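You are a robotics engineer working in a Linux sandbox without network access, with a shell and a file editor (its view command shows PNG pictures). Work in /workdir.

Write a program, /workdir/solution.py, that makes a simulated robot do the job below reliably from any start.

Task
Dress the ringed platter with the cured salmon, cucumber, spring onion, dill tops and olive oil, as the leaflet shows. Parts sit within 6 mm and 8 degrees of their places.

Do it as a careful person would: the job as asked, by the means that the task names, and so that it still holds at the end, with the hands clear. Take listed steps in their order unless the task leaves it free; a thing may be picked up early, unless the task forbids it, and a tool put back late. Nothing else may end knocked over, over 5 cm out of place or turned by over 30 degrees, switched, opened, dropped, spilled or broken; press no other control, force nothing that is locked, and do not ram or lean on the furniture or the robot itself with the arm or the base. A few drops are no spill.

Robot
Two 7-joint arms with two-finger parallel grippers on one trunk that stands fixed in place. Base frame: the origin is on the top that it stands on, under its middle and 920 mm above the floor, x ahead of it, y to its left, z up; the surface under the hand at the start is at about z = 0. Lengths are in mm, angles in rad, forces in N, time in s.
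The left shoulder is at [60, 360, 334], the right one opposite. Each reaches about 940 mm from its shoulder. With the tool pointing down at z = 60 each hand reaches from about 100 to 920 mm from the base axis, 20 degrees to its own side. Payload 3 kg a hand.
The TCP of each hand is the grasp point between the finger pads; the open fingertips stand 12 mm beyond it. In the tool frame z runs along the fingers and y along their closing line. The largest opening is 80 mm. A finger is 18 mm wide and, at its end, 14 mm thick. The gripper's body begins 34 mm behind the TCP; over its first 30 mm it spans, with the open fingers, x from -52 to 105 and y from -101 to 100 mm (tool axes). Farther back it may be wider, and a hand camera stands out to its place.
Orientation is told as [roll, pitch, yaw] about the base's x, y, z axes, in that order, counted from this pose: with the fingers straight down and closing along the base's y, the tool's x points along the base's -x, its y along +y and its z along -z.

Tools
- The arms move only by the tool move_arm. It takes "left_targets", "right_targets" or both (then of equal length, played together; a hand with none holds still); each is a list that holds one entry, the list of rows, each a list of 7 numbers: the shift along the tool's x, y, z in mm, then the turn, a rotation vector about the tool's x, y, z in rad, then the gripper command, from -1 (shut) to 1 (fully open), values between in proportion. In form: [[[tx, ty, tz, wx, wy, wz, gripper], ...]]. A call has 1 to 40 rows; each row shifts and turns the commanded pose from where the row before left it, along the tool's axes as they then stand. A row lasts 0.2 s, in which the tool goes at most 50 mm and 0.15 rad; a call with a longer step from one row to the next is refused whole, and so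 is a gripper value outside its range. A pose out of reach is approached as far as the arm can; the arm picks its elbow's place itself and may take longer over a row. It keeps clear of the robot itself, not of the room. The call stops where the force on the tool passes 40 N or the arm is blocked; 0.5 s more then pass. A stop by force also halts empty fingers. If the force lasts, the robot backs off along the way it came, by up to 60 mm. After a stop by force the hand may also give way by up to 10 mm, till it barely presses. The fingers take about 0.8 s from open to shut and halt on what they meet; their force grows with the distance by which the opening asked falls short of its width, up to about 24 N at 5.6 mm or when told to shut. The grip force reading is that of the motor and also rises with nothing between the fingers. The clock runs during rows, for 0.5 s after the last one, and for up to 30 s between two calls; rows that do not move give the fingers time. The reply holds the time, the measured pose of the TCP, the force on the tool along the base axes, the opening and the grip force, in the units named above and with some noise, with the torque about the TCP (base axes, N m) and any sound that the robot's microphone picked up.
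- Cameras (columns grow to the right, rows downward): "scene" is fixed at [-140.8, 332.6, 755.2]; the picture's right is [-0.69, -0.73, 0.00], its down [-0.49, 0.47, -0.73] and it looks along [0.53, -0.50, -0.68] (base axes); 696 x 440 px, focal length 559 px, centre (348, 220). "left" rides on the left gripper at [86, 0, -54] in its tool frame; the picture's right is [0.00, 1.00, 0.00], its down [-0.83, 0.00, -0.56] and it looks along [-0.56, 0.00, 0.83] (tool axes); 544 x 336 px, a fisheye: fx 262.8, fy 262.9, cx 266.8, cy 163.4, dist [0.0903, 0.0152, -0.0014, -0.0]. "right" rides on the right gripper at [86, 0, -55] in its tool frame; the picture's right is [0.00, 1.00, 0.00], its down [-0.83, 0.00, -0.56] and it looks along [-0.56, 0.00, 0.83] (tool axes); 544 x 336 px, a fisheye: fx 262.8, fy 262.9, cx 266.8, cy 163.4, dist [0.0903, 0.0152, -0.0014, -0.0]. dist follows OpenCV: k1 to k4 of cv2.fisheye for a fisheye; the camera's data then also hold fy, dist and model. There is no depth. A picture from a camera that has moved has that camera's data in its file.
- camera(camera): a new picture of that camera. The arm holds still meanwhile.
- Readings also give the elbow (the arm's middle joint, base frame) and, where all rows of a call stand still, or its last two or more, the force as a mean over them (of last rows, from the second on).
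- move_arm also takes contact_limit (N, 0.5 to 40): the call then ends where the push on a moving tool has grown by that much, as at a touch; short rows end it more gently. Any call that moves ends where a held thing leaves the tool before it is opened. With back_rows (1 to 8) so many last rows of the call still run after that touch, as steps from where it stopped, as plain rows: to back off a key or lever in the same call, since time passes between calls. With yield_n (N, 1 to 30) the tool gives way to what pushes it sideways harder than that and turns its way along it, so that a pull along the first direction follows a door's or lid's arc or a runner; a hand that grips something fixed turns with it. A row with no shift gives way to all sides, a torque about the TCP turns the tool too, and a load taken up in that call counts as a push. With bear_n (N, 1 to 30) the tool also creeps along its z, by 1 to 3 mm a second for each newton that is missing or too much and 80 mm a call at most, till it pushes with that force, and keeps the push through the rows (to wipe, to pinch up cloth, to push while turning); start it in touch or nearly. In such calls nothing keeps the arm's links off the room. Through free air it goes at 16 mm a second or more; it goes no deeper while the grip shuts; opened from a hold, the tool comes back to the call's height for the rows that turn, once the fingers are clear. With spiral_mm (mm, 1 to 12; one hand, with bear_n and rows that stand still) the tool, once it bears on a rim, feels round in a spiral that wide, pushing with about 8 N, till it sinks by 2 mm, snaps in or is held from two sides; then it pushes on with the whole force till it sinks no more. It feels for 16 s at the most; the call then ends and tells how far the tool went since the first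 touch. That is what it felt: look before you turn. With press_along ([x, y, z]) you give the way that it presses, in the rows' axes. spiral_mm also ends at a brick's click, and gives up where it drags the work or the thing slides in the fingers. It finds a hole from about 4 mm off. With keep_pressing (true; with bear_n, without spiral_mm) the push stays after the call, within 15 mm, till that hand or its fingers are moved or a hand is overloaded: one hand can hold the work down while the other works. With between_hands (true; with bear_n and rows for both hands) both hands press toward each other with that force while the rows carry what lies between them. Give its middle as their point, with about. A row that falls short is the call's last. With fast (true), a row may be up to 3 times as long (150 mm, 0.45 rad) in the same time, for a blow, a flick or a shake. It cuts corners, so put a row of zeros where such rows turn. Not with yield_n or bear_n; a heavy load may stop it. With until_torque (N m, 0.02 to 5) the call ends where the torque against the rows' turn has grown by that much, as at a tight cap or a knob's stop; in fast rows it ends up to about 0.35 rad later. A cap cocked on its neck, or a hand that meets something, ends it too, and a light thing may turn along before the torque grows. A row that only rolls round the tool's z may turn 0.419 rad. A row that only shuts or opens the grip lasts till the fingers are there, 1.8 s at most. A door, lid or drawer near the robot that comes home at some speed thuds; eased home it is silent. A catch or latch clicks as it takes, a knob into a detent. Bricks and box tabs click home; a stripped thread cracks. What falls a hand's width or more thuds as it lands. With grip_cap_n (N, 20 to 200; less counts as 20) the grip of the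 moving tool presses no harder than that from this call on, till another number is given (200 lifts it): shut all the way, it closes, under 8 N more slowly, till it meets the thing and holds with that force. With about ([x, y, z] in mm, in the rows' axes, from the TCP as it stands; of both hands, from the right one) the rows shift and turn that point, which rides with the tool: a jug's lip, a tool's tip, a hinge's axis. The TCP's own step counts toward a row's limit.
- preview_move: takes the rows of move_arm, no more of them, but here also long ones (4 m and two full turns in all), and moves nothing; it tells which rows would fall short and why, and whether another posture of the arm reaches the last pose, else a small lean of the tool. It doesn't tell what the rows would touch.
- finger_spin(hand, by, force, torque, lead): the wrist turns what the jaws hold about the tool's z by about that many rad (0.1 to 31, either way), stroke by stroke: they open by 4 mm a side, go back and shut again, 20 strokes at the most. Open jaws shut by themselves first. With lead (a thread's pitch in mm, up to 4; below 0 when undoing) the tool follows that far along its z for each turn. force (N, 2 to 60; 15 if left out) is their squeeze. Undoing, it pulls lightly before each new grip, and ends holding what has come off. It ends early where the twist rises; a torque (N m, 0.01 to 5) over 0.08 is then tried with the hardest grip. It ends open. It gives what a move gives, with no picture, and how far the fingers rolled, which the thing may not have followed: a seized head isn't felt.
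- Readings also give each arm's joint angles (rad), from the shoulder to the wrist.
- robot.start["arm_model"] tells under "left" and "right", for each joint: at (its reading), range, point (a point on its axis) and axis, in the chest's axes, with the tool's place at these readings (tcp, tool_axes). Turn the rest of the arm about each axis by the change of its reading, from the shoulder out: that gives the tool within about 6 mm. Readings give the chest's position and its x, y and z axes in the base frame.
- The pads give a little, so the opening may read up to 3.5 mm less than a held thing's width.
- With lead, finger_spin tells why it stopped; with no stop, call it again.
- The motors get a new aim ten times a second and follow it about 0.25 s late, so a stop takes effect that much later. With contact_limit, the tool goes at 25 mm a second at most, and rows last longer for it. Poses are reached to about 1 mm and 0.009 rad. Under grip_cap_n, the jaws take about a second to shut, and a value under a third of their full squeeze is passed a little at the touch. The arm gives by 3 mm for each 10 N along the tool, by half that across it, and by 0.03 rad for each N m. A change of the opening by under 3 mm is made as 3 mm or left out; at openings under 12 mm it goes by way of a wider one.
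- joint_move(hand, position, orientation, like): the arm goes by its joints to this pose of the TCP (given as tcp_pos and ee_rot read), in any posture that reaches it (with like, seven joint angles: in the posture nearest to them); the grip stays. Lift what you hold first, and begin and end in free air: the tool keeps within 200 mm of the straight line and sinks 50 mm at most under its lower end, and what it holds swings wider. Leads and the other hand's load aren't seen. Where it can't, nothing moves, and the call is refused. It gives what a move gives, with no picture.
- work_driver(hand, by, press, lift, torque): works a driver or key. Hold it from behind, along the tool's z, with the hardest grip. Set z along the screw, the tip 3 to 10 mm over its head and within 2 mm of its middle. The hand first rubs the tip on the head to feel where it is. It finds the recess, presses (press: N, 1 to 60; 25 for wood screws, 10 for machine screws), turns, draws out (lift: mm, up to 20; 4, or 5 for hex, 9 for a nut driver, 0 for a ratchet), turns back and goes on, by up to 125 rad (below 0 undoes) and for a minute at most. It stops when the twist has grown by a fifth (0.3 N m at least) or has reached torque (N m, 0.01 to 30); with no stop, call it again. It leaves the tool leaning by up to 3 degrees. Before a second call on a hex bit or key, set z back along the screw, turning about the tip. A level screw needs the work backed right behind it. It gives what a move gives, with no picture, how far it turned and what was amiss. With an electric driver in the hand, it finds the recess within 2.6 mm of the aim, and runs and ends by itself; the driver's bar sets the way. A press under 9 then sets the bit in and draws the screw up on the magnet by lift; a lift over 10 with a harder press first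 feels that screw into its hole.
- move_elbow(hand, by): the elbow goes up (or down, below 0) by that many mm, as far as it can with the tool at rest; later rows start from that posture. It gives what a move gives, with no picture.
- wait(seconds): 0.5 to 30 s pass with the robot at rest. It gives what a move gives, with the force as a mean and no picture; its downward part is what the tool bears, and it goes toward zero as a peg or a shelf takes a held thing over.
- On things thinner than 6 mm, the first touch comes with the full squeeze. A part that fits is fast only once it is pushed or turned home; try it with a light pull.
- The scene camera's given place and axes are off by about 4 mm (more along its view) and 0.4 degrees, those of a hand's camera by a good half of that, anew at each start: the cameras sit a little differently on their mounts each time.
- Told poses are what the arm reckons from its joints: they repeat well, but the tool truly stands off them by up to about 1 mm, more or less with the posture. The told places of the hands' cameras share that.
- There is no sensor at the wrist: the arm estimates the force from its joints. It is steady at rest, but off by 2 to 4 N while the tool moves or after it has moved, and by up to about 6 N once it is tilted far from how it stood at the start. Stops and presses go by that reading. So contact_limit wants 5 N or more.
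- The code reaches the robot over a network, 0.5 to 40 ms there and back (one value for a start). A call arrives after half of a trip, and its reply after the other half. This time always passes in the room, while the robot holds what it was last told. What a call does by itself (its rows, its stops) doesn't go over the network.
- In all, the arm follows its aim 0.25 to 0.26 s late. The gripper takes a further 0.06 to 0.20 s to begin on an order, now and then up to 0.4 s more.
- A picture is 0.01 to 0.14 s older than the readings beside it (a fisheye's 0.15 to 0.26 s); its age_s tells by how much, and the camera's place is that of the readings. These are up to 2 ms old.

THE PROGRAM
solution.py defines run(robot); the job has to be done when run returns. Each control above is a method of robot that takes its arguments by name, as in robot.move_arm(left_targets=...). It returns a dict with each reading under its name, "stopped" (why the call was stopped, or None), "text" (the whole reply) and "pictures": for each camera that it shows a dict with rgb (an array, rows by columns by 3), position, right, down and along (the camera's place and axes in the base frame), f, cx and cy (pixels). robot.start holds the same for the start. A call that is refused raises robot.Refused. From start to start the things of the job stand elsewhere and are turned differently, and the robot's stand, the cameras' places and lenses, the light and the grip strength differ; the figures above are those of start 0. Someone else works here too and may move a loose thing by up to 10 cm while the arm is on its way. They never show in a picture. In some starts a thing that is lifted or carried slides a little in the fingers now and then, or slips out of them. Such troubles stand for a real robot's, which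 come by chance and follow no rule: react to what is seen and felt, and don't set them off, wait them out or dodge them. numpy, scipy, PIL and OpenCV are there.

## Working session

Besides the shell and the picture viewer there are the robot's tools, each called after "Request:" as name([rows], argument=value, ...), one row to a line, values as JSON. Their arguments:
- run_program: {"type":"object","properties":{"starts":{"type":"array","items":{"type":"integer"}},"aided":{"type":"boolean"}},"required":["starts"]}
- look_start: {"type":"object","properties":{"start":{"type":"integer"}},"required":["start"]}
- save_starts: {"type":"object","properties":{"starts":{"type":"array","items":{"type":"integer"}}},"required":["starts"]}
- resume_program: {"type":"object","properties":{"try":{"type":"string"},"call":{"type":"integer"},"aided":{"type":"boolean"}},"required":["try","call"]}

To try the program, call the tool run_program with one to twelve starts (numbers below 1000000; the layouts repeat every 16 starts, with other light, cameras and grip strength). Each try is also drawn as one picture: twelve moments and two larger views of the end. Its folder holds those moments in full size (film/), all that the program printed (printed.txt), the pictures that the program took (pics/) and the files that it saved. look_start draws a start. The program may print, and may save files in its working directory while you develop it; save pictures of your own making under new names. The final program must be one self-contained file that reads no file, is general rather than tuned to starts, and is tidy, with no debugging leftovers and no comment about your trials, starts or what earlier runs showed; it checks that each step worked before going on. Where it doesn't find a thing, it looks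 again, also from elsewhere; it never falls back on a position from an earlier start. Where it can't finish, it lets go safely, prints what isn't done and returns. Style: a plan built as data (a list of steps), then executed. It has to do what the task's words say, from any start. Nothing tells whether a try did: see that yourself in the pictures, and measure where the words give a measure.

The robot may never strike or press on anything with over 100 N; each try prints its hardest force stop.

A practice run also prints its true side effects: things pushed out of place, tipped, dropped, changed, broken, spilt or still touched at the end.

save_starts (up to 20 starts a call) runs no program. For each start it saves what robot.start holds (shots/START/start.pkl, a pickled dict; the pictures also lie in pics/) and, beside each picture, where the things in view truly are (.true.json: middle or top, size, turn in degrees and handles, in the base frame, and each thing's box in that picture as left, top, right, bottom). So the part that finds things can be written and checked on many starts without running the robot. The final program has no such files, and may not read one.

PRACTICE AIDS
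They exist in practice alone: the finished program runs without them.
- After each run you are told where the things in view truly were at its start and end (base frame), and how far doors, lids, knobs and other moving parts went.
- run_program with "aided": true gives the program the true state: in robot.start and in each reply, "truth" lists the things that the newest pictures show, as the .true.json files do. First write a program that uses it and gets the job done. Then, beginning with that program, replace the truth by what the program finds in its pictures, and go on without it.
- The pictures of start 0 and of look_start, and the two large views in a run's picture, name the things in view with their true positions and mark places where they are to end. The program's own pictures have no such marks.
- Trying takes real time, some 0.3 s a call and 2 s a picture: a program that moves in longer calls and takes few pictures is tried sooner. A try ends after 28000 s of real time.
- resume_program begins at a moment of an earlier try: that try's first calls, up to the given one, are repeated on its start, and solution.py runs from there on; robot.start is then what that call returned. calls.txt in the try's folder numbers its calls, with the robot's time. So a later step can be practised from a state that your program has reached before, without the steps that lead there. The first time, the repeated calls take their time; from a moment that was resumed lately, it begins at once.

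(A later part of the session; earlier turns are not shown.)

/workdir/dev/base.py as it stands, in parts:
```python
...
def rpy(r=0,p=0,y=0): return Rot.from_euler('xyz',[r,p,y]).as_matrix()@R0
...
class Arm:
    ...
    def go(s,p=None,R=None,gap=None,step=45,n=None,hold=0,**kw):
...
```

```bash
cd /workdir/runs/003_start0; ls . pics film; cut -c1-900 printed.txt | head -90; cat calls.txt | cut -c1-300 | tail -20
```

```text
.:
calls.txt
film
film.png
log.pkl
pics
printed.txt
solution.py

film:
00_0s.png
01_5s.png
02_11s.png
03_17s.png
04_22s.png
05_28s.png
06_28s.png
07_33s.png
08_40s.png
09_45s.png
10_47s.png
11_47s.png

pics:
000_left.json
000_left.png
000_right.json
000_right.png
000_scene.json
000_scene.png
003_right.json
003_right.png
006_right.json
006_right.png
008_right.json
008_right.png
010_right.json
010_right.png
012_right.json
012_right.png
014_right.json
014_right.png
016_right.json
016_right.png
019_right.json
019_right.png
021_right.json
021_right.png
023_right.json
023_right.png
025_right.json
025_right.png
028_right.json
028_right.png
031_right.json
031_right.png
036_right.json
036_right.png
040_right.json
040_right.png
045_right.json
045_right.png
050_right.json
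050_right.png
055_right.json
055_right.png
059_right.json
059_right.png
064_right.json
064_right.png
066_scene.json
066_scene.png
[{'name': 'ringed platter', 'centre': [350.0, -220.0, 7.0], 'size': [230.0, 226.0, 14.0], 'yaw': -90.0, 'tilt': 0, 'foot_top_z': [0.0, 14.0]}, {'name': 'cucumber cup', 'centre': [212.0, 59.0, 21.0], 'size': [46.0, 46.0, 26.0], 'yaw': -90.0, 'tilt': 0, 'foot_top_z': [8.0, 34.0]}, {'name': 'salmon roll', 'centre': [254.0, -463.0, 23.0], 'size': [29.0, 28.0, 30.0], 'yaw': -114.0, 'tilt': 0, 'foot_top_z': [8.0, 38.0]}, {'name': 'dill top', 'centre': [574.0, 72.0, 6.0], 'size': [30.0, 32.0, 72.0], 'yaw': 127.0, 'tilt': 78, 'foot_top_z': [-22.0, 34.0]}, {'name': 'cucumber ribbon curl', 'centre': [411.0, 10.0, 14.0], 'size': [45.0, 43.0, 27.0], 'yaw': 14.0, 'tilt': 0, 'foot_top_z': [0.0, 27.0]}, {'name': 'spring onion brush', 'centre': [495.0, 38.0, 37.0], 'size': [16.0, 15.0, 64.0], 'yaw': -90.0, 'tilt': 0, 'foot_top_z': [5.0, 69.0]}, {'name': 'cucumber cup', 'centre': [322.0, -66.0, 17.0], 's
left t 2.5 to [450. 400. 350.] err [-0.2  0.1 -0.8] [-0.002 -0.002 -0.002] F [-1.0, 0.1, -0.2] gap 80.0 0.0 None []
time: 2.5
left_tcp_pos: [449.8, 400.1, 349.2]
left_ee_rot: [-0.002, -0.002, -0.002]
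left_ft_force: [-1.0, 0.1, -0.2]
left_moment: [0.02, -0.31, -0.03]
left_finger_gap: 80.0
left_grip_force: 0.0
left_joint angles: [0.136, -0.506, -0.216, 2.52, -0.115, 1.119, -0.005]
left_elbow: [-20.0, 389.0, 649.0]
right_tcp_pos: [427.9, -361.2, 335.5]
right_ee_rot: [0.0, 0.0, 0.0]
right_ft_force: [0.0, 0.6, 0.2]
right_moment: [-0.14, 0.02, -0.07]
right_finger_gap: 80.0
right_grip_force: 0.1
right_joint angles: [0.005, -0.565, -0.009, 2.611, -0.005, 1.094, 0.002]
right_elbow: [-39.1, -360.9, 645.0]
left joints allow a turn about the tool's z of: [4.538, -3.142]
chest position: [0.0, -0.0, 334.0]
chest axes: [[1.0, 0.0002, 0.0], [-0.0002, 1.0, 0.0], [0.0, 0.0, 1.0]]
right t 3.8 to [ 536.8 -240.   276. ] err [-0.1  0.  -0.1] [-0.004  0.005 -0.   ] F [-1.2, -0.1, 0.3] gap 80.0 0.0 None []
right t 5.5 to [ 683.4 -380.   256. ] err [ 0.4 -1.1 -0. ] [0.003 0.001 0.001] F [-0.9, 1.5, 0.7] gap 80.0 0.0 None []
right t 6.4 to [ 683.4 -290.   256. ] err [ 0.1 -0.6  0.5] [ 0.    -0.001  0.   ] F [-0.4, 0.8, -0.5] gap 80.0 0.0 None []
right t 7.5 to [ 683.4 -190.   256. ] err [ 0.3 -0.3 -0.8] [-0.    -0.001 -0.002] F [-2.1, -0.3, 0.4] gap 80.0 0.0 None []
right t 8.4 to [ 683.4 -100.   256. ] err [ 0.4 -0.3 -0.3] [ 0.    -0.001  0.   ] F [-0.7, 0.1, 0.4] gap 80.0 0.0 None []
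right t 9.3 to [ 650.2 -100.   193.4] err [ 0.2 -0.1  0.8] [ 0.004 -0.004  0.001] F [-0.4, 0.0, 1.0] gap 80.0 0.0 None []
right t 10.2 to [ 650.2 -190.   193.4] err [-0.4 -0.2 -0.2] [ 0.005 -0.003  0.004] F [-0.8, 0.8, 0.8] gap 80.0 0.0 None []
right t 11.3 to [ 650.2 -290.   193.4] err [-0.1 -0.5 -0.1] [ 0.005 -0.003  0.004] F [-1.9, 0.5, 0.3] gap 80.0 0.2 None []
right t 12.5 to [ 606.  -340.   132.7] err [-0.2  0.2  0.2] [ 0.004 -0.003  0.003] F [-0.4, 1.2, 1.0] gap 80.0 0.0 None []
right t 14.0 to [ 606.  -140.   132.7] err [ 0.1 -0.3 -0.5] [-0.    -0.001 -0.001] F [-1.4, -1.1, 1.0] gap 80.0 0.0 None []
taken
{'stopped': None, 'taken': '', 'truth': [{'name': 'ringed platter', 'centre': [350.0, -220.0, 7.0], 'size': [230.0, 226.0, 14.0], 'yaw': -90.0, 'tilt': 0, 'foot_top_z': [0.0, 14.0]}, {'name': 'cucumber cup', 'centre': [212.0, 59.0, 21.0], 'size': [46.0, 46.0, 26.0], 'yaw': -90.0, 'tilt': 0, 'foot_top_z': [8.0, 34.0]}, {'name': 'salmon roll', 'centre': [254.0, -463.0, 23.0], 'size': [29.0, 28.0, 30.0], 'yaw': -114.0, 'tilt': 0, 'foot_top_z': [8.0, 38.0]}, {'name': 'dill top', 'centre': [574.0, 72.0, 6.0], 'size': [30.0, 32.0, 72.0], 'yaw': 127.0, 'tilt': 78, 'foot_top_z': [-22.0, 34.0]}, {'name': 'cucumber ribbon curl', 'centre': [411.0, 10.0, 14.0], 'size': [45.0, 43.0, 27.0], 'yaw': 14.0, 'tilt': 0, 'foot_top_z': [0.0, 27.0]}, {'name': 'spring onion brush', 'centre': [495.0, 38.0, 37.0], 'size': [16.0, 15.0, 64.0], 'yaw': -90.0, 'tilt': 0, 'foot_top_z': [5.0, 69.0]}, {'name': 'cucumber 
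right t 15.5 to [ 450. -220.  200.] err [-0.4 -0.4  0. ] [ 0.005 -0.011  0.004] F [0.6, 1.7, -1.4] gap 80.0 0.0 None []
right t 16.8 to [ 350. -220.  160.] err [ 0.3 -0.8  0.2] [-0.002 -0.003  0.003] F [0.0, 0.9, -0.5] gap 80.0 0.1 None []
right t 18.3 to [ 464. -391.  120.] err [ 0.7 -0.6 -0.1] [0.002 0.    0.005] F [-0.9, 1.4, 0.8] gap 80.0 0.0 None []
right t 19.2 to [ 464. -391.   60.] err [ 0.5 -0.3  0. ] [-0.002 -0.002  0.003] F [-0.8, 0.6, 0.6] gap 80.0 0.2 None []
right t 20.1 to [ 464. -391.  120.] err [-0.3 -0.4  0.1] [-0.004 -0.003  0.003] F [-0.1, 0.9, 0.3] gap 80.0 0.0 None []
right t 21.1 to [ 488. -328.  120.] err [ 0.3  0.3 -0.1] [-0.004 -0.002  0.003] F [-1.2, 0.2, 0.4] gap 80.0 0.1 None []
right t 22.0 to [ 488. -328.   51.] err [ 0.4 -0.5  0.4] [-0.002 -0.002  0.003] F [-1.0, 1.5, 1.0] gap 80.0 0.1 None []
right t 22.9 to [ 488. -328.  120.] err [-0.2 -0.1 -0.3] [-0.002 -0.003  0.003] F [-0.1, 0.4, -0.4] gap 80.0 0.1 None []
right t 25.7 to [406.  10. 120.] err [ 1.8 -1.3  0.1] [ 0.    -0.002  0.002] F [-1.0, 1.5, 0.3] gap 80.0 0.0 None []
right t 26.6 to [406.  10.  59.] err [ 1.5 -1.   0.3] [ 0.    -0.002  0.002] F [-0.4, 0.8, 1.1] gap 80.0 0.0 None []
right t 28.3 to [406.  10. 120.] err [ 1.1  0.  -0.1] [ 0.    -0.002  0.002] F [0.1, 0.9, 0.2] gap 80.0 0.1 None []
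right t 29.4 to [317. -66. 120.] err [ 0.5 -0.4  0.2] [ 0.004 -0.005  0.002] F [0.2, 1.2, -0.6] gap 80.0 0.0 None []
right t 30.3 to [317. -66.  59.] err [ 1.3 -0.1 -0.4] [ 0.    -0.001  0.002] F [-0.4, 0.8, 0.5] gap 80.0 0.0 None []
right t 31.2 to [317. -66. 120.] err [ 0.5 -0.8  0.2] [ 0.    -0.003  0.002] F [0.3, 1.4, -0.9] gap 80.0 0.1 None []
right t 33.3 to [485. -26. 120.] err [ 0.8 -0.5 -0.2] [ 0.    -0.001  0.002] F [-0.9, 0.9, 0.5] gap 80.0 0.1 None []
right t 34.0 to [485. -26. 105.] err [ 0.2 -0.7  0.4] [ 0.    -0.003  0.002] F [-0.9, 0.5, 1.1] gap 80.0 0.0 None []
right t 34.7 to [485. -26. 120.] err [ 0.6 -0.6  0.4] [ 0.    -0.003  0.002] F [-1.3, 0.9, 0.0] gap 80.0 0.0 None []
right t 40.0 to [ 249. -463.  120.] err [7.350e+01 1.328e+02 1.000e-01] [ 0.    -0.001  0.   ] F [-0.3, 1.5, 0.6] gap 80.0 0.0 None []
right t 40.9 to [ 249. -463.   68.] err [ 72.6 133.4  -0.6] [ 0.    -0.001  0.   ] F [-0.7, 1.1, 0.6] gap 80.0 0.0 None []
right t 41.8 to [ 249. -463.  120.] err [ 7.220e+01  1.327e+02 -1.000e-01] [ 0.    -0.003  0.   ] F [-0.7, 1.3, -1.3] gap 80.0 0.0 None []
right t 42.5 to [ 195. -335.  120.] err [124.9  10.   -0.3] [ 0.    -0.001  0.   ] F [-0.3, 0.1, 0.0] gap 80.0 0.1 None []
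right t 43.4 to [ 195. -335.   68.] err [124.2  10.1  -0.6] [ 0.    -0.001  0.002] F [-0.7, 0.9, 1.0] gap 80.0 0.0 None []
right t 44.4 to [ 195. -335.  120.] err [124.2   9.7  -0.8] [ 0.    -0.003  0.   ] F [0.0, -0.1, -0.9] gap 80.0 0.0 None []
right t 45.1 to [ 195. -470.  120.] err [124.4 144.8  -0.9] [ 0.    -0.001  0.002] F [-0.1, -0.1, -0.7] gap 80.0 0.1 None []
right t 46.0 to [ 195. -470.   68.] err [124.7 145.   -0.2] [ 0.    -0.001  0.002] F [-0.4, -0.3, 1.8] gap 80.0 0.1 None []
right t 46.9 to [ 195. -470.  120.] err [1.243e+02 1.448e+02 1.000e-01] [ 0.    -0.003  0.   ] F [-0.1, 0.9, -1.6] gap 80.0 0.1 None []
39 30.3 s move_arm
40 30.3 s camera
41 31.2 s move_arm
42 33.3 s move_arm
43 34.0 s move_arm
44 34.0 s camera
45 34.7 s move_arm
46 40.0 s move_arm
47 40.9 s move_arm
48 40.9 s camera
49 41.8 s move_arm
50 42.5 s move_arm
51 43.4 s move_arm
52 43.4 s camera
53 44.4 s move_arm
54 45.1 s move_arm
55 46.0 s move_arm
56 46.0 s camera
57 46.9 s move_arm
58 46.9 s camera
```

View /workdir/runs/003_start0/film.png

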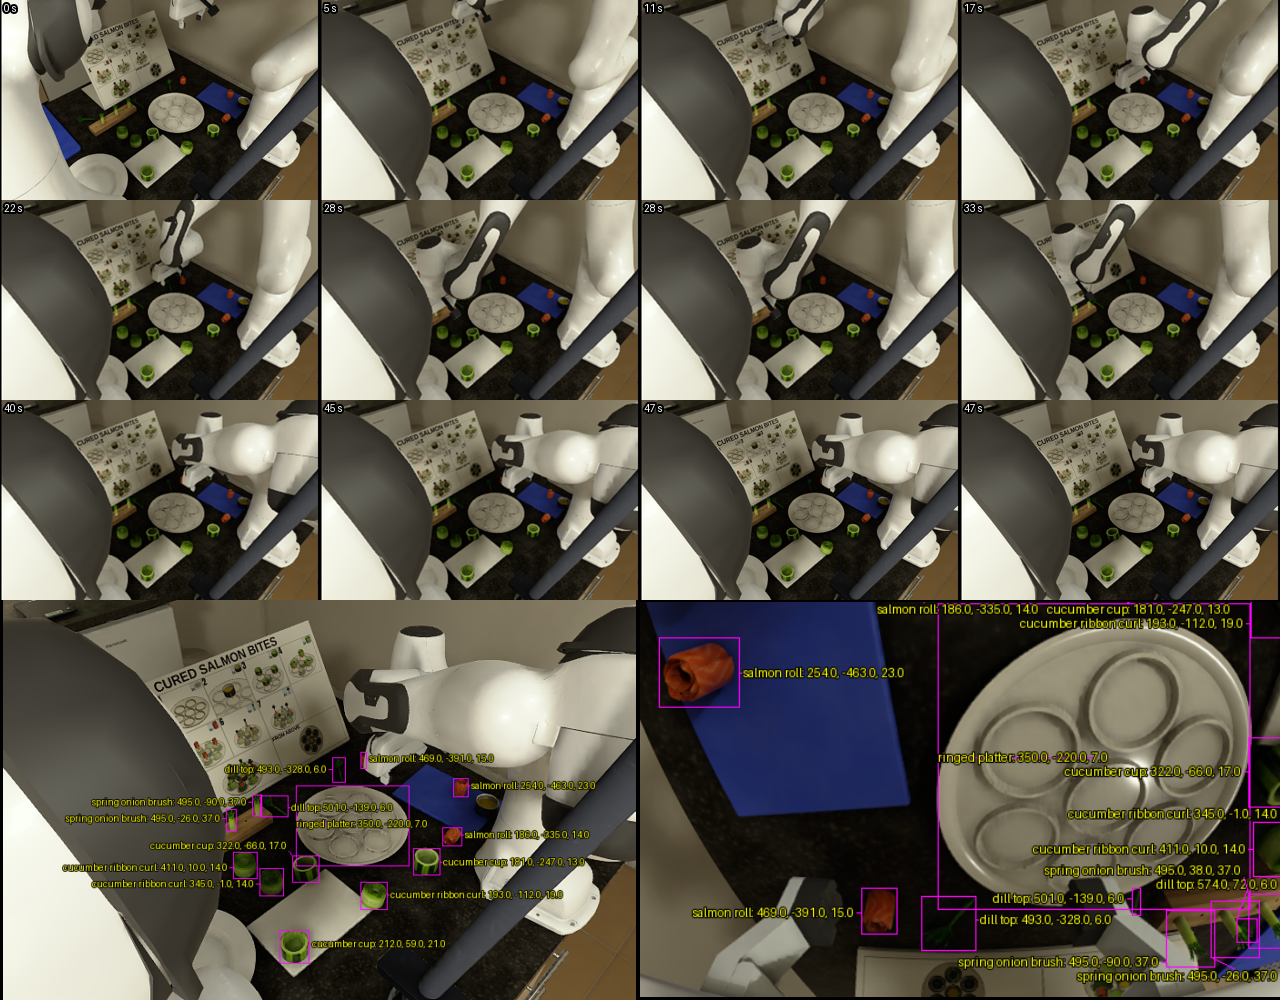

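```bash
cd /workdir; cat > dev/mont.py <<'E'
import sys,cv2,numpy as np
def mont(ims,cols,path,scale=1.0,rot=False,labels=None):
    ims=[cv2.resize(np.ascontiguousarray(i[::-1,::-1] if rot else i),None,fx=scale,fy=scale,interpolation=cv2.INTER_CUBIC if scale>=1 else cv2.INTER_AREA) for i in ims]
    h=max(i.shape[0] for i in ims); w=max(i.shape[1] for i in ims)
    rows=(len(ims)+cols-1)//cols; W=np.zeros((h*rows,w*cols,3),np.uint8)
    for k,i in enumerate(ims):
        if labels: cv2.putText(i,str(labels[k]),(3,14),0,0.45,(255,255,0),1,cv2.LINE_AA)
        W[h*(k//cols):h*(k//cols)+i.shape[0],w*(k%cols):w*(k%cols)+i.shape[1]]=i
    cv2.imwrite(path,W[...,::-1])
E
cd dev; python3 -c "
import pickle;from mont import *
L=pickle.load(open('../runs/003_start0/log.pkl','rb'))
ims=[list(d['pictures'].values())[0]['rgb'] for t,d,_,_ in L]
mont([ims[i] for i in (0,1,3,5,6,7,8,9)],2,'../v/a.png',1.4,True)
mont(ims[10:18],2,'../v/b.png',1.4)
"
```

```text
(no output)
```

View /workdir/v/a.png

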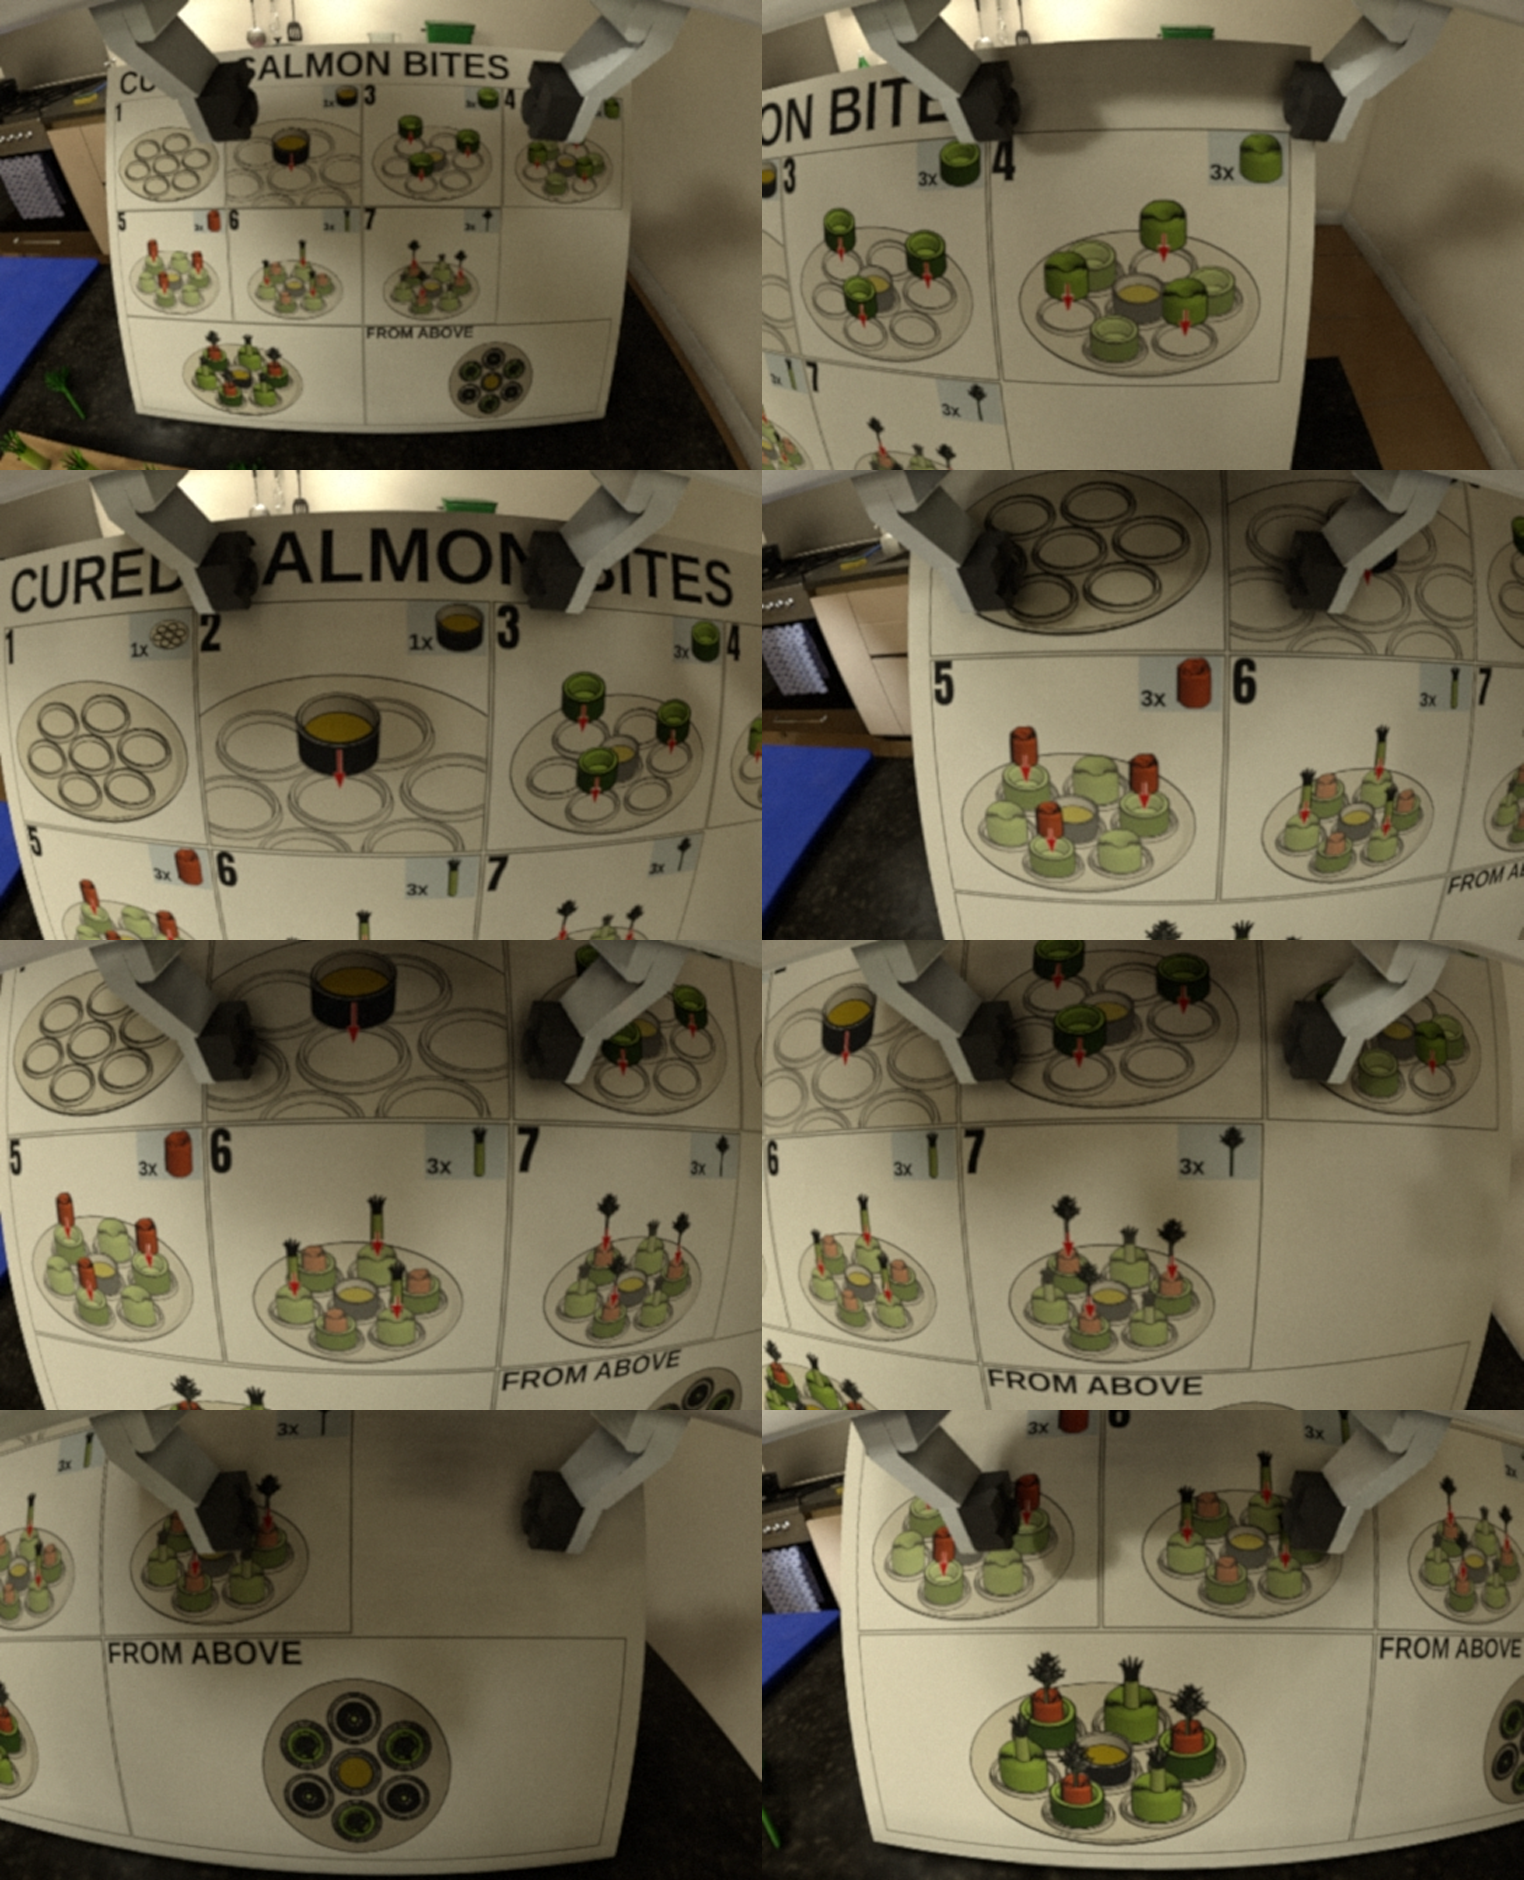

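View /workdir/v/b.png

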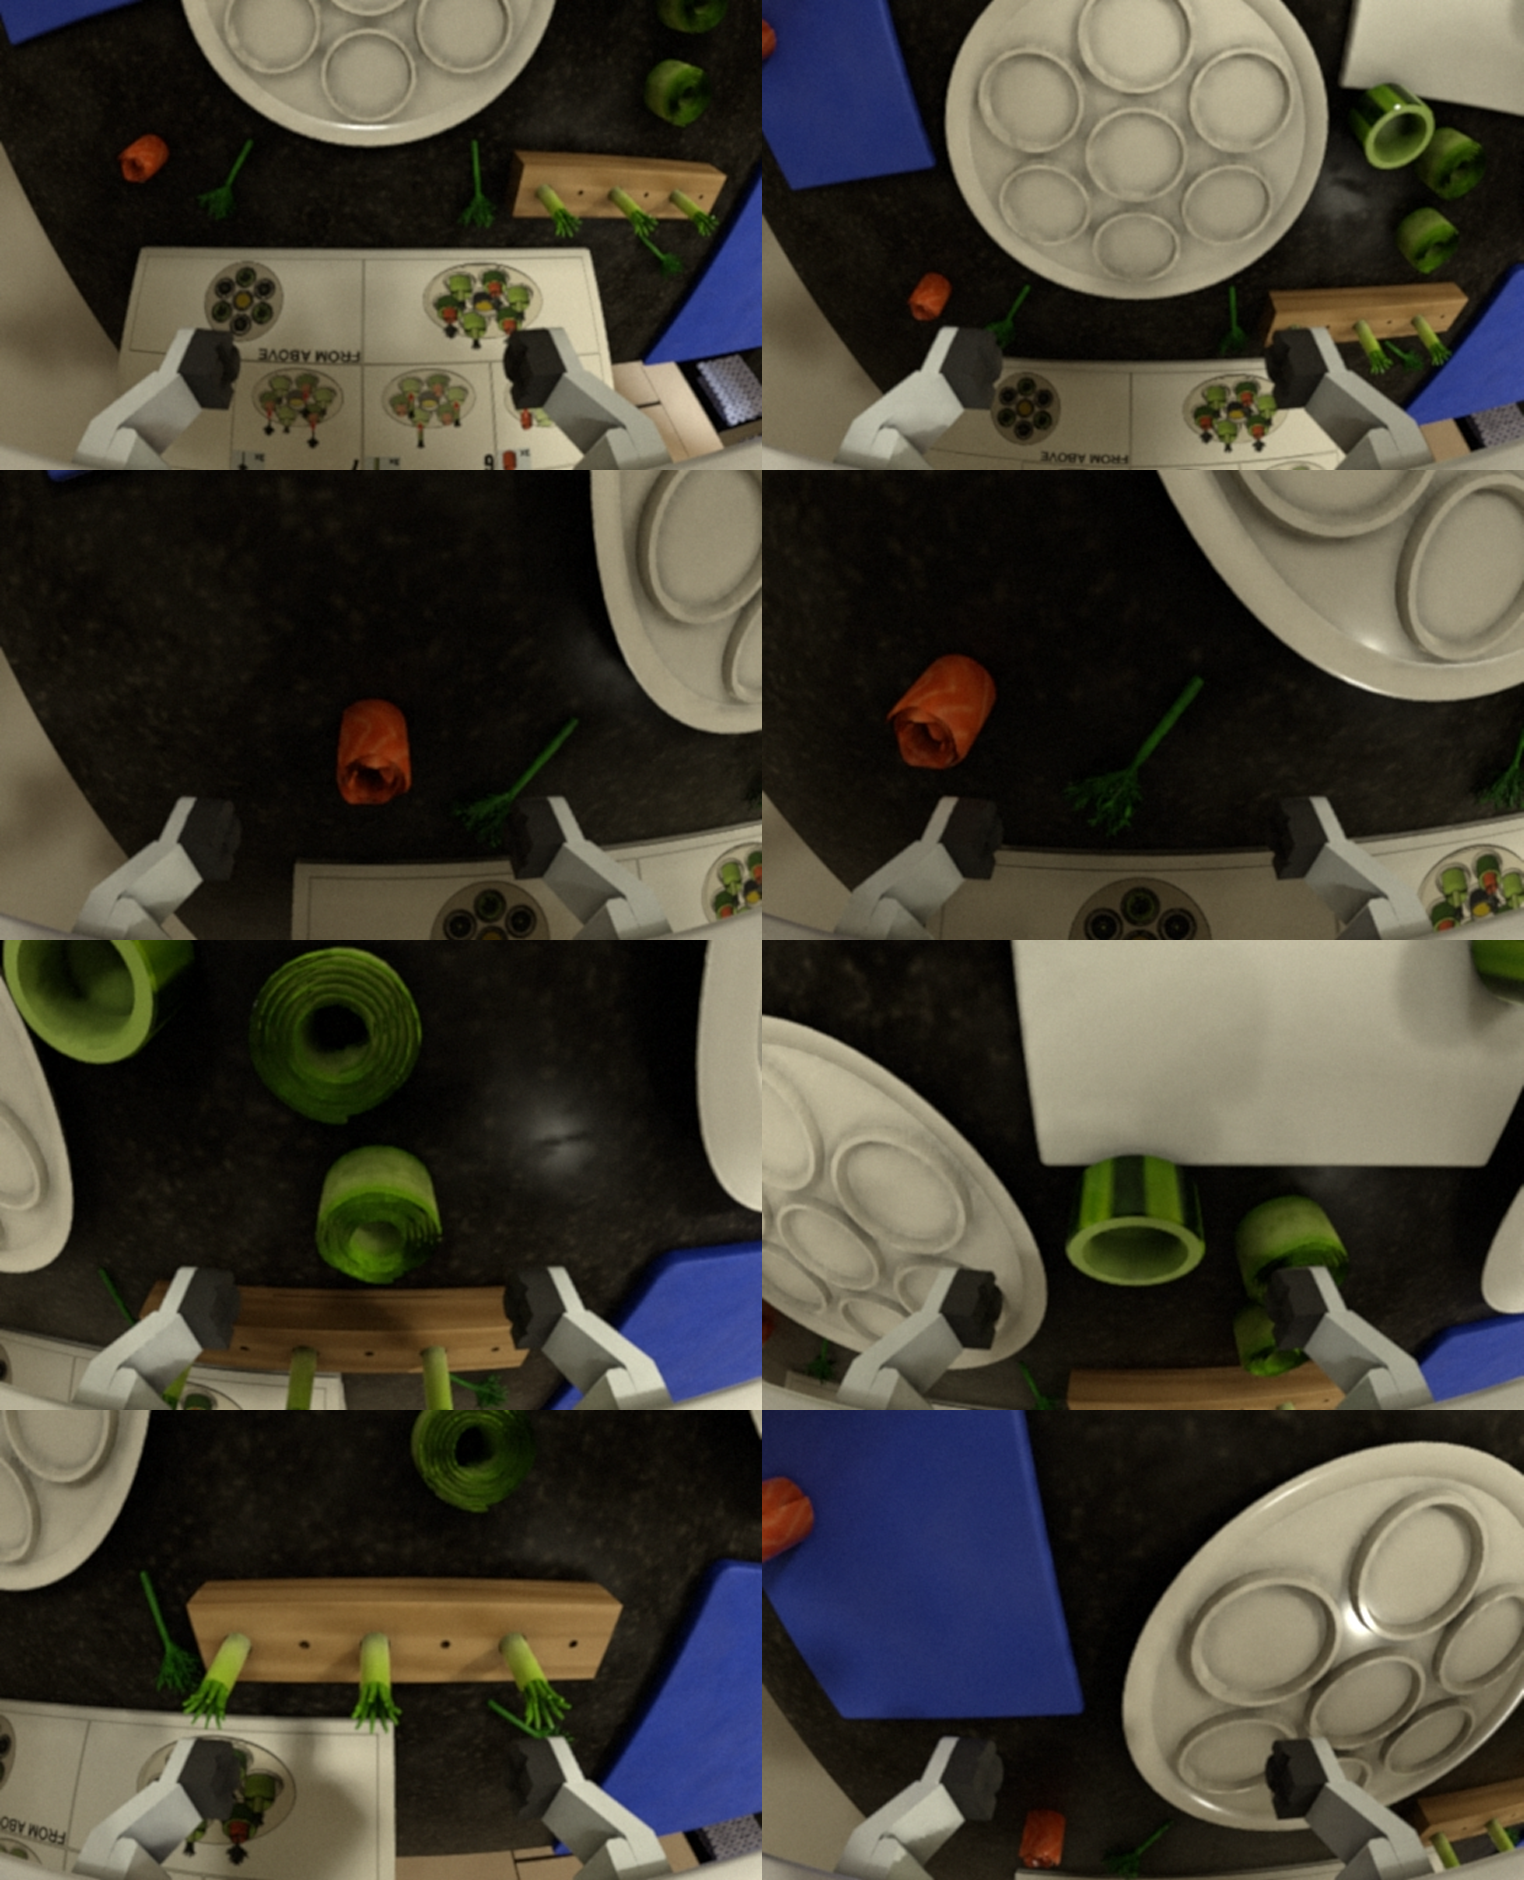

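```bash
cd /workdir; cat dev/base.py > solution.py; cat >> solution.py <<'E'
def prev(A,pts):
    p=A.p.copy();R=A.R.copy();rows=[]
    for q,S in pts:
        q=np.array(q,float); rows.append([*map(float,R.T@(q-p)),*map(float,Rot.from_matrix(R.T@S).as_rotvec()),0.2]); p=q;R=S
    try: d=A.r.preview_move(**{A.side+'_targets':[rows]})
    except A.r.Refused as e: return 'REF '+str(e)
    return d['text'].replace('\n',' | ')
def run(robot):
    import time
    L=Arm(robot,'left'); A=Arm(robot,'right')
    L.go([450,300,300])
    A.go([400,-360,150])
    print({k:v for k,v in robot.preview_move(right_targets=[[[0,0,5,0,0,0,1]]]).items()})
    print({k:v for k,v in robot.preview_move(right_targets=[[[250,0,5,0,0,0,1]]]).items()})
    for xy in [(254,-463),(186,-335),(171,-335),(171,-457),(181,-247)]:
        for yaw in (0,1.57,-1.57,3.1):
            t=time.time()
            print('R',xy,yaw,prev(A,[([400,-360,150],rpy(0,0,yaw)),([*xy,100],rpy(0,0,yaw)),([*xy,18],rpy(0,0,yaw))]),round(time.time()-t,1))
    A.go([350,-600,300],rpy(0,0,-.7)); A.go([150,-730,350],rpy(0,0,-1.3)); print(A.last['text'])
    L.go([400,-100,200],rpy(0,0,-.5))
    for xy in [(254,-463),(186,-335),(171,-335),(171,-457),(181,-247),(173,0)]:
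        for yaw in (0,1.57,-1.57,-2.4,-3.1):
            print('L',xy,yaw,prev(L,[([400,-100,200],rpy(0,0,yaw)),([*xy,100],rpy(0,0,yaw)),([*xy,18],rpy(0,0,yaw))]))
E
```

```text
(no output)
```

Request:
run_program(starts=[0], aided=true)

```text
start 0: the program ran to its end; ended at 11 s after 57 calls; force stops 0; side effects: none; picture: runs/004_start0/film.png
truly, at the start (base frame, mm): ringed platter middle [350.0, -220.0, 7.0], turned -90.0 degrees; cucumber cup middle [212.0, 59.0, 21.0], turned -90.0 degrees; salmon roll middle [254.0, -463.0, 23.0], turned -114.0 degrees; dill top middle [574.0, 72.0, 6.0], turned 127.0 degrees; cucumber ribbon curl middle [411.0, 10.0, 14.0], turned 14.0 degrees; spring onion brush middle [495.0, 38.0, 37.0], turned -90.0 degrees; cucumber cup middle [322.0, -66.0, 17.0], turned -176.0 degrees; salmon roll middle [186.0, -335.0, 14.0], turned 8.0 degrees; dill top middle [501.0, -139.0, 6.0], turned 79.0 degrees; cucumber ribbon curl middle [193.0, -112.0, 19.0], turned 158.0 degrees; spring onion brush middle [495.0, -26.0, 37.0], turned -90.0 degrees; cucumber cup middle [181.0, -247.0, 13.0], turned 95.0 degrees; salmon roll middle [469.0, -391.0, 15.0], turned 18.0 degrees; dill top middle [493.0, -328.0, 6.0], turned 35.0 degrees; cucumber ribbon curl middle [345.0, -1.0, 14.0], turned 5.0 degrees; spring onion brush middle [495.0, -90.0, 37.0], turned -90.0 degrees
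truly, at the end (base frame, mm): ringed platter middle [350.0, -220.0, 7.0], turned -90.0 degrees; cucumber cup middle [212.0, 59.0, 21.0], turned -90.0 degrees; salmon roll middle [254.0, -463.0, 23.0], turned -114.0 degrees; dill top middle [574.0, 72.0, 6.0], turned 127.0 degrees; cucumber ribbon curl middle [411.0, 10.0, 14.0], turned 14.0 degrees; spring onion brush middle [495.0, 38.0, 37.0], turned -90.0 degrees; cucumber cup middle [322.0, -66.0, 17.0], turned -176.0 degrees; salmon roll middle [186.0, -335.0, 14.0], turned 8.0 degrees; dill top middle [501.0, -139.0, 6.0], turned 79.0 degrees; cucumber ribbon curl middle [193.0, -112.0, 19.0], turned 158.0 degrees; spring onion brush middle [495.0, -26.0, 37.0], turned -90.0 degrees; cucumber cup middle [181.0, -247.0, 13.0], turned 95.0 degrees; salmon roll middle [469.0, -391.0, 15.0], turned 18.0 degrees; dill top middle [493.0, -328.0, 6.0], turned 35.0 degrees; cucumber ribbon curl middle [345.0, -1.0, 14.0], turned 5.0 degrees; spring onion brush middle [495.0, -90.0, 37.0], turned -90.0 degrees
osture reaches the last pose from here)
L (171, -335) -3.1 left hand would fall short: row 2, 3 (row 2: the arm would meet the other arm; short by 96.0 mm and 0.0 rad; no clear posture reaches the last pose from here)
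L (171, -457) 0 left hand would fall short: row 2, 3 (row 2: the arm would meet the other arm; short by 169.0 mm and 0.0 rad; no clear posture reaches the last pose from here)
L (171, -457) 1.57 left hand would fall short: row 2, 3 (row 2: the arm would meet the robot's body; short by 327.0 mm and 0.0 rad; no clear posture reaches the last pose from here)
L (171, -457) -1.57 left hand would fall short: row 2, 3 (row 2: the arm would meet the other arm; short by 169.0 mm and 0.0 rad; no clear posture reaches the last pose from here)
L (171, -457) -2.4 left hand would fall short: row 2, 3 (row 2: the arm would meet the other arm; short by 169.0 mm and 0.0 rad; no clear posture reaches the last pose from here)
L (171, -457) -3.1 left hand would fall short: row 2, 3 (row 2: the arm would meet the other arm; short by 169.0 mm and 0.0 rad; no clear posture reaches the last pose from here)
L (181, -247) 0 left hand would fall short: row 2, 3 (row 2: the arm would meet the other arm; short by 31.0 mm and 0.0 rad; no clear posture reaches the last pose from here; it does with the tool turned by [-0.262, 0.0, 0.0] rad about the base axes)
L (181, -247) 1.57 left hand would fall short: row 2, 3 (row 2: the arm would meet the robot's body; short by 162.0 mm and 0.0 rad; no clear posture reaches the last pose from here; it does with the tool turned by [-0.524, 0.0, 0.0] rad about the base axes)
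L (181, -247) -1.57 left hand would fall short: row 2, 3 (row 2: the arm would meet the other arm; short by 31.0 mm and 0.0 rad; no clear posture reaches the last pose from here; it does with the tool turned by [0.0, 0.262, 0.0] rad about the base axes)
L (181, -247) -2.4 left hand would fall short: row 2, 3 (row 2: the arm would meet the other arm; short by 31.0 mm and 0.0 rad; another posture of the arm reaches the last pose)
L (181, -247) -3.1 left hand would fall short: row 2, 3 (row 2: the arm would meet the other arm; short by 31.0 mm and 0.0 rad; no clear posture reaches the last pose from here; it does with the tool turned by [-0.262, -0.017, 0.0] rad about the base axes)
L (173, 0) 0 every row is in reach
L (173, 0) 1.57 every row is in reach
L (173, 0) -1.57 every row is in reach
L (173, 0) -2.4 every row is in reach
L (173, 0) -3.1 every row is in reach
```

```bash
cd /workdir; cut -c1-520 runs/004_start0/printed.txt | head -58
```

```text
left t 2.1 to [450. 300. 300.] err [-0.2  0.2 -0.3] [-0.002 -0.002 -0.   ] F [-2.1, 0.6, 0.3] gap 80.0 0.0 None []
right t 3.6 to [ 400. -360.  150.] err [-0.7  0.5  0. ] [0. 0. 0.] F [0.0, 0.5, 1.5] gap 80.0 0.0 None []
{'stopped': None, 'text': 'every row is in reach', 'every row is in reach': '', 'truth': [{'name': 'ringed platter', 'centre': [350.0, -220.0, 7.0], 'size': [230.0, 226.0, 14.0], 'yaw': -90.0, 'tilt': 0, 'foot_top_z': [0.0, 14.0]}, {'name': 'cucumber cup', 'centre': [212.0, 59.0, 21.0], 'size': [46.0, 46.0, 26.0], 'yaw': -90.0, 'tilt': 0, 'foot_top_z': [8.0, 34.0]}, {'name': 'salmon roll', 'centre': [254.0, -463.0, 23.0], 'size': [29.0, 28.0, 30.0], 'yaw': -114.0, 'tilt': 0, 'foot_top_z': [8.0, 38.0]}, {'name': 'di
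{'stopped': None, 'text': "right hand would fall short: row 1 (row 1: the arm would meet the robot's body; short by 186.0 mm and 0.0 rad; no clear posture reaches the last pose from here)", 'right hand would fall short': "row 1 (row 1: the arm would meet the robot's body; short by 186.0 mm and 0.0 rad; no clear posture reaches the last pose from here)", 'truth': [{'name': 'ringed platter', 'centre': [350.0, -220.0, 7.0], 'size': [230.0, 226.0, 14.0], 'yaw': -90.0, 'tilt': 0, 'foot_top_z': [0.0, 14.0]}, {'name': 'cu
R (254, -463) 0 right hand would fall short: row 2, 3 (row 2: joint 4 at its end (1 is at the shoulder); short by 75.0 mm and 0.0 rad; another posture of the arm reaches the last pose) 0.1
R (254, -463) 1.57 right hand would fall short: row 2, 3 (row 2: joint 4 at its end (1 is at the shoulder); short by 75.0 mm and 0.0 rad; another posture of the arm reaches the last pose) 0.2
R (254, -463) -1.57 right hand would fall short: row 2, 3 (row 2: joint 4 at its end (1 is at the shoulder); short by 75.0 mm and 0.0 rad; another posture of the arm reaches the last pose) 0.2
R (254, -463) 3.1 right hand would fall short: row 2, 3 (row 2: the arm would meet the robot's body; short by 104.0 mm and 0.0 rad; another posture of the arm reaches the last pose) 0.3
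R (186, -335) 0 right hand would fall short: row 2, 3 (row 2: joint 4 at its end (1 is at the shoulder); short by 144.0 mm and 0.0 rad; no clear posture reaches the last pose from here) 0.1
R (186, -335) 1.57 right hand would fall short: row 2, 3 (row 2: joint 4 at its end (1 is at the shoulder); short by 144.0 mm and 0.0 rad; no clear posture reaches the last pose from here) 0.2
R (186, -335) -1.57 right hand would fall short: row 2, 3 (row 2: joint 4 at its end (1 is at the shoulder); short by 144.0 mm and 0.0 rad; no clear posture reaches the last pose from here) 0.2
R (186, -335) 3.1 right hand would fall short: row 2, 3 (row 2: the arm would meet the robot's body; short by 158.0 mm and 0.0 rad; no clear posture reaches the last pose from here; it does with the tool turned by [0.017, 0.524, 0.0] rad about the base axes) 0.3
R (171, -335) 0 right hand would fall short: row 2, 3 (row 2: the arm would meet the robot's body; short by 159.0 mm and 0.0 rad; no clear posture reaches the last pose from here) 0.1
R (171, -335) 1.57 right hand would fall short: row 2, 3 (row 2: the arm would meet the robot's body; short by 172.0 mm and 0.0 rad; no clear posture reaches the last pose from here) 0.2
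R (171, -335) -1.57 right hand would fall short: row 2, 3 (row 2: joint 4 at its end (1 is at the shoulder); short by 159.0 mm and 0.0 rad; no clear posture reaches the last pose from here) 0.2
R (171, -335) 3.1 right hand would fall short: row 2, 3 (row 2: the arm would meet the robot's body; short by 172.0 mm and 0.0 rad; no clear posture reaches the last pose from here) 0.3
R (171, -457) 0 right hand would fall short: row 2, 3 (row 2: joint 4 at its end (1 is at the shoulder); short by 168.0 mm and 0.0 rad; no clear posture reaches the last pose from here; it does with the tool turned by [0.192, 0.192, 0.0] rad about the base axes) 0.1
R (171, -457) 1.57 right hand would fall short: row 2, 3 (row 2: joint 4 at its end (1 is at the shoulder); short by 168.0 mm and 0.0 rad; no clear posture reaches the last pose from here; it does with the tool turned by [0.192, 0.192, 0.0] rad about the base axes) 0.2
R (171, -457) -1.57 right hand would fall short: row 2, 3 (row 2: joint 4 at its end (1 is at the shoulder); short by 168.0 mm and 0.0 rad; no clear posture reaches the last pose from here; it does with the tool turned by [0.192, 0.192, 0.0] rad about the base axes) 0.2
R (171, -457) 3.1 right hand would fall short: row 2, 3 (row 2: the arm would meet the robot's body; short by 184.0 mm and 0.0 rad; no clear posture reaches the last pose from here; it does with the tool turned by [-0.175, 0.192, 0.0] rad about the base axes) 0.3
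R (181, -247) 0 right hand would fall short: row 2, 3 (row 2: the arm would meet the robot's body; short by 160.0 mm and 0.0 rad; no clear posture reaches the last pose from here; it does with the tool turned by [-0.262, 0.0, 0.0] rad about the base axes) 0.1
R (181, -247) 1.57 right hand would fall short: row 2, 3 (row 2: the arm would meet the robot's body; short by 178.0 mm and 0.0 rad; no clear posture reaches the last pose from here; it does with the tool turned by [-0.262, 0.0, 0.0] rad about the base axes) 0.2
R (181, -247) -1.57 right hand would fall short: row 2, 3 (row 2: the arm would meet the robot's body; short by 160.0 mm and 0.0 rad; no clear posture reaches the last pose from here; it does with the tool turned by [-0.262, 0.0, 0.0] rad about the base axes) 0.2
R (181, -247) 3.1 right hand would fall short: row 2, 3 (row 2: the arm would meet the robot's body; short by 178.0 mm and 0.0 rad; no clear posture reaches the last pose from here; it does with the tool turned by [-0.262, 0.017, 0.0] rad about the base axes) 0.3
right t 5.8 to [ 350. -600.  300.] err [-0.4  0.1  0. ] [-0.003 -0.    -0.002] F [0.5, 2.3, 0.3] gap 80.0 0.0 None []
right t 7.6 to [ 150. -730.  350.] err [-0.4  0.1  0.1] [-0.004 -0.001  0.004] F [-0.6, 1.4, 0.0] gap 80.0 0.0 None []
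time: 7.6
left_tcp_pos: [450.2, 299.7, 299.7]
left_ee_rot: [0.0, 0.0, 0.0]
left_ft_force: [-1.5, -0.4, -1.2]
left_moment: [0.07, -0.11, 0.01]
left_finger_gap: 80.0
left_grip_force: 0.1
left_joint angles: [0.243, -0.431, -0.087, 2.601, -0.044, 0.97, 0.188]
left_elbow: [5.8, 381.1, 655.1]
right_tcp_pos: [149.6, -729.9, 350.1]
right_ee_rot: [0.0, -0.004, -1.296]
right_ft_force: [-0.6, 1.4, 0.0]
right_moment: [-0.18, 0.01, 0.04]
right_finger_gap: 80.0
right_grip_force: 0.0
right_joint angles: [-0.815, -0.6, -0.463, 2.543, -0.279, 1.159, 0.204]
right_elbow: [-46.9, -300.1, 636.9]
right joints allow a turn about the tool's z of: [2.967, -4.538]
chest position: [0.0, -0.0, 334.0]
chest axes: [[1.0, -0.0001, 0.0], [0.0001, 1.0, 0.0], [0.0, 0.0, 1.0]]
left t 10.9 to [ 400. -100.  200.] err [0.3 0.4 0. ] [-0.004 -0.    -0.001] F [-0.1, 0.6, -1.5] gap 80.0 0.0 None []
L (254, -463) 0 left hand would fall short: row 2, 3 (row 2: the arm would meet the other arm; short by 124.0 mm and 0.0 rad; no clear posture reaches the last pose from here)
L (254, -463) 1.57 left hand would fall short: row 2, 3 (row 2: the arm would meet the robot's body; short by 296.0 mm and 0.0 rad; no clear posture reaches the last pose from here)
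L (254, -463) -1.57 left hand would fall short: row 2, 3 (row 2: the arm would meet the other arm; short by 124.0 mm and 0.0 rad; no clear posture reaches the last pose from here)
L (254, -463) -2.4 left hand would fall short: row 2, 3 (row 2: the arm would meet the other arm; short by 124.0 mm and 0.0 rad; no clear posture reaches the last pose from here)
L (254, -463) -3.1 left hand would fall short: row 2, 3 (row 2: the arm would meet the other arm; short by 124.0 mm and 0.0 rad; no clear posture reaches the last pose from here)
L (186, -335) 0 left hand would fall short: row 2, 3 (row 2: the arm would meet the other arm; short by 71.0 mm and 0.0 rad; no clear posture reaches the last pose from here)
L (186, -335) 1.57 left hand would fall short: row 2, 3 (row 2: the arm would meet the robot's body; short by 214.0 mm and 0.0 rad; no clear posture reaches the last pose from here)
L (186, -335) -1.57 left hand would fall short: row 2, 3 (row 2: the arm would meet the other arm; short by 71.0 mm and 0.0 rad; no clear posture reaches the last pose from here)
L (186, -335) -2.4 left hand would fall short: row 2, 3 (row 2: the arm would meet the other arm; short by 71.0 mm and 0.0 rad; no clear posture reaches the last pose from here; it does with the tool turned by [0.017, 0.524, 0.0] rad about the base axes)
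L (186, -335) -3.1 left hand would fall short: row 2, 3 (row 2: the arm would meet the other arm; short by 71.0 mm and 0.0 rad; no clear posture reaches the last pose from here; it does with the tool turned by [-0.017, 0.524, 0.0] rad about the base axes)
L (171, -335) 0 left hand would fall short: row 2, 3 (row 2: the arm would meet the other arm; short by 86.0 mm and 0.0 rad; no clear posture reaches the last pose from here)
```

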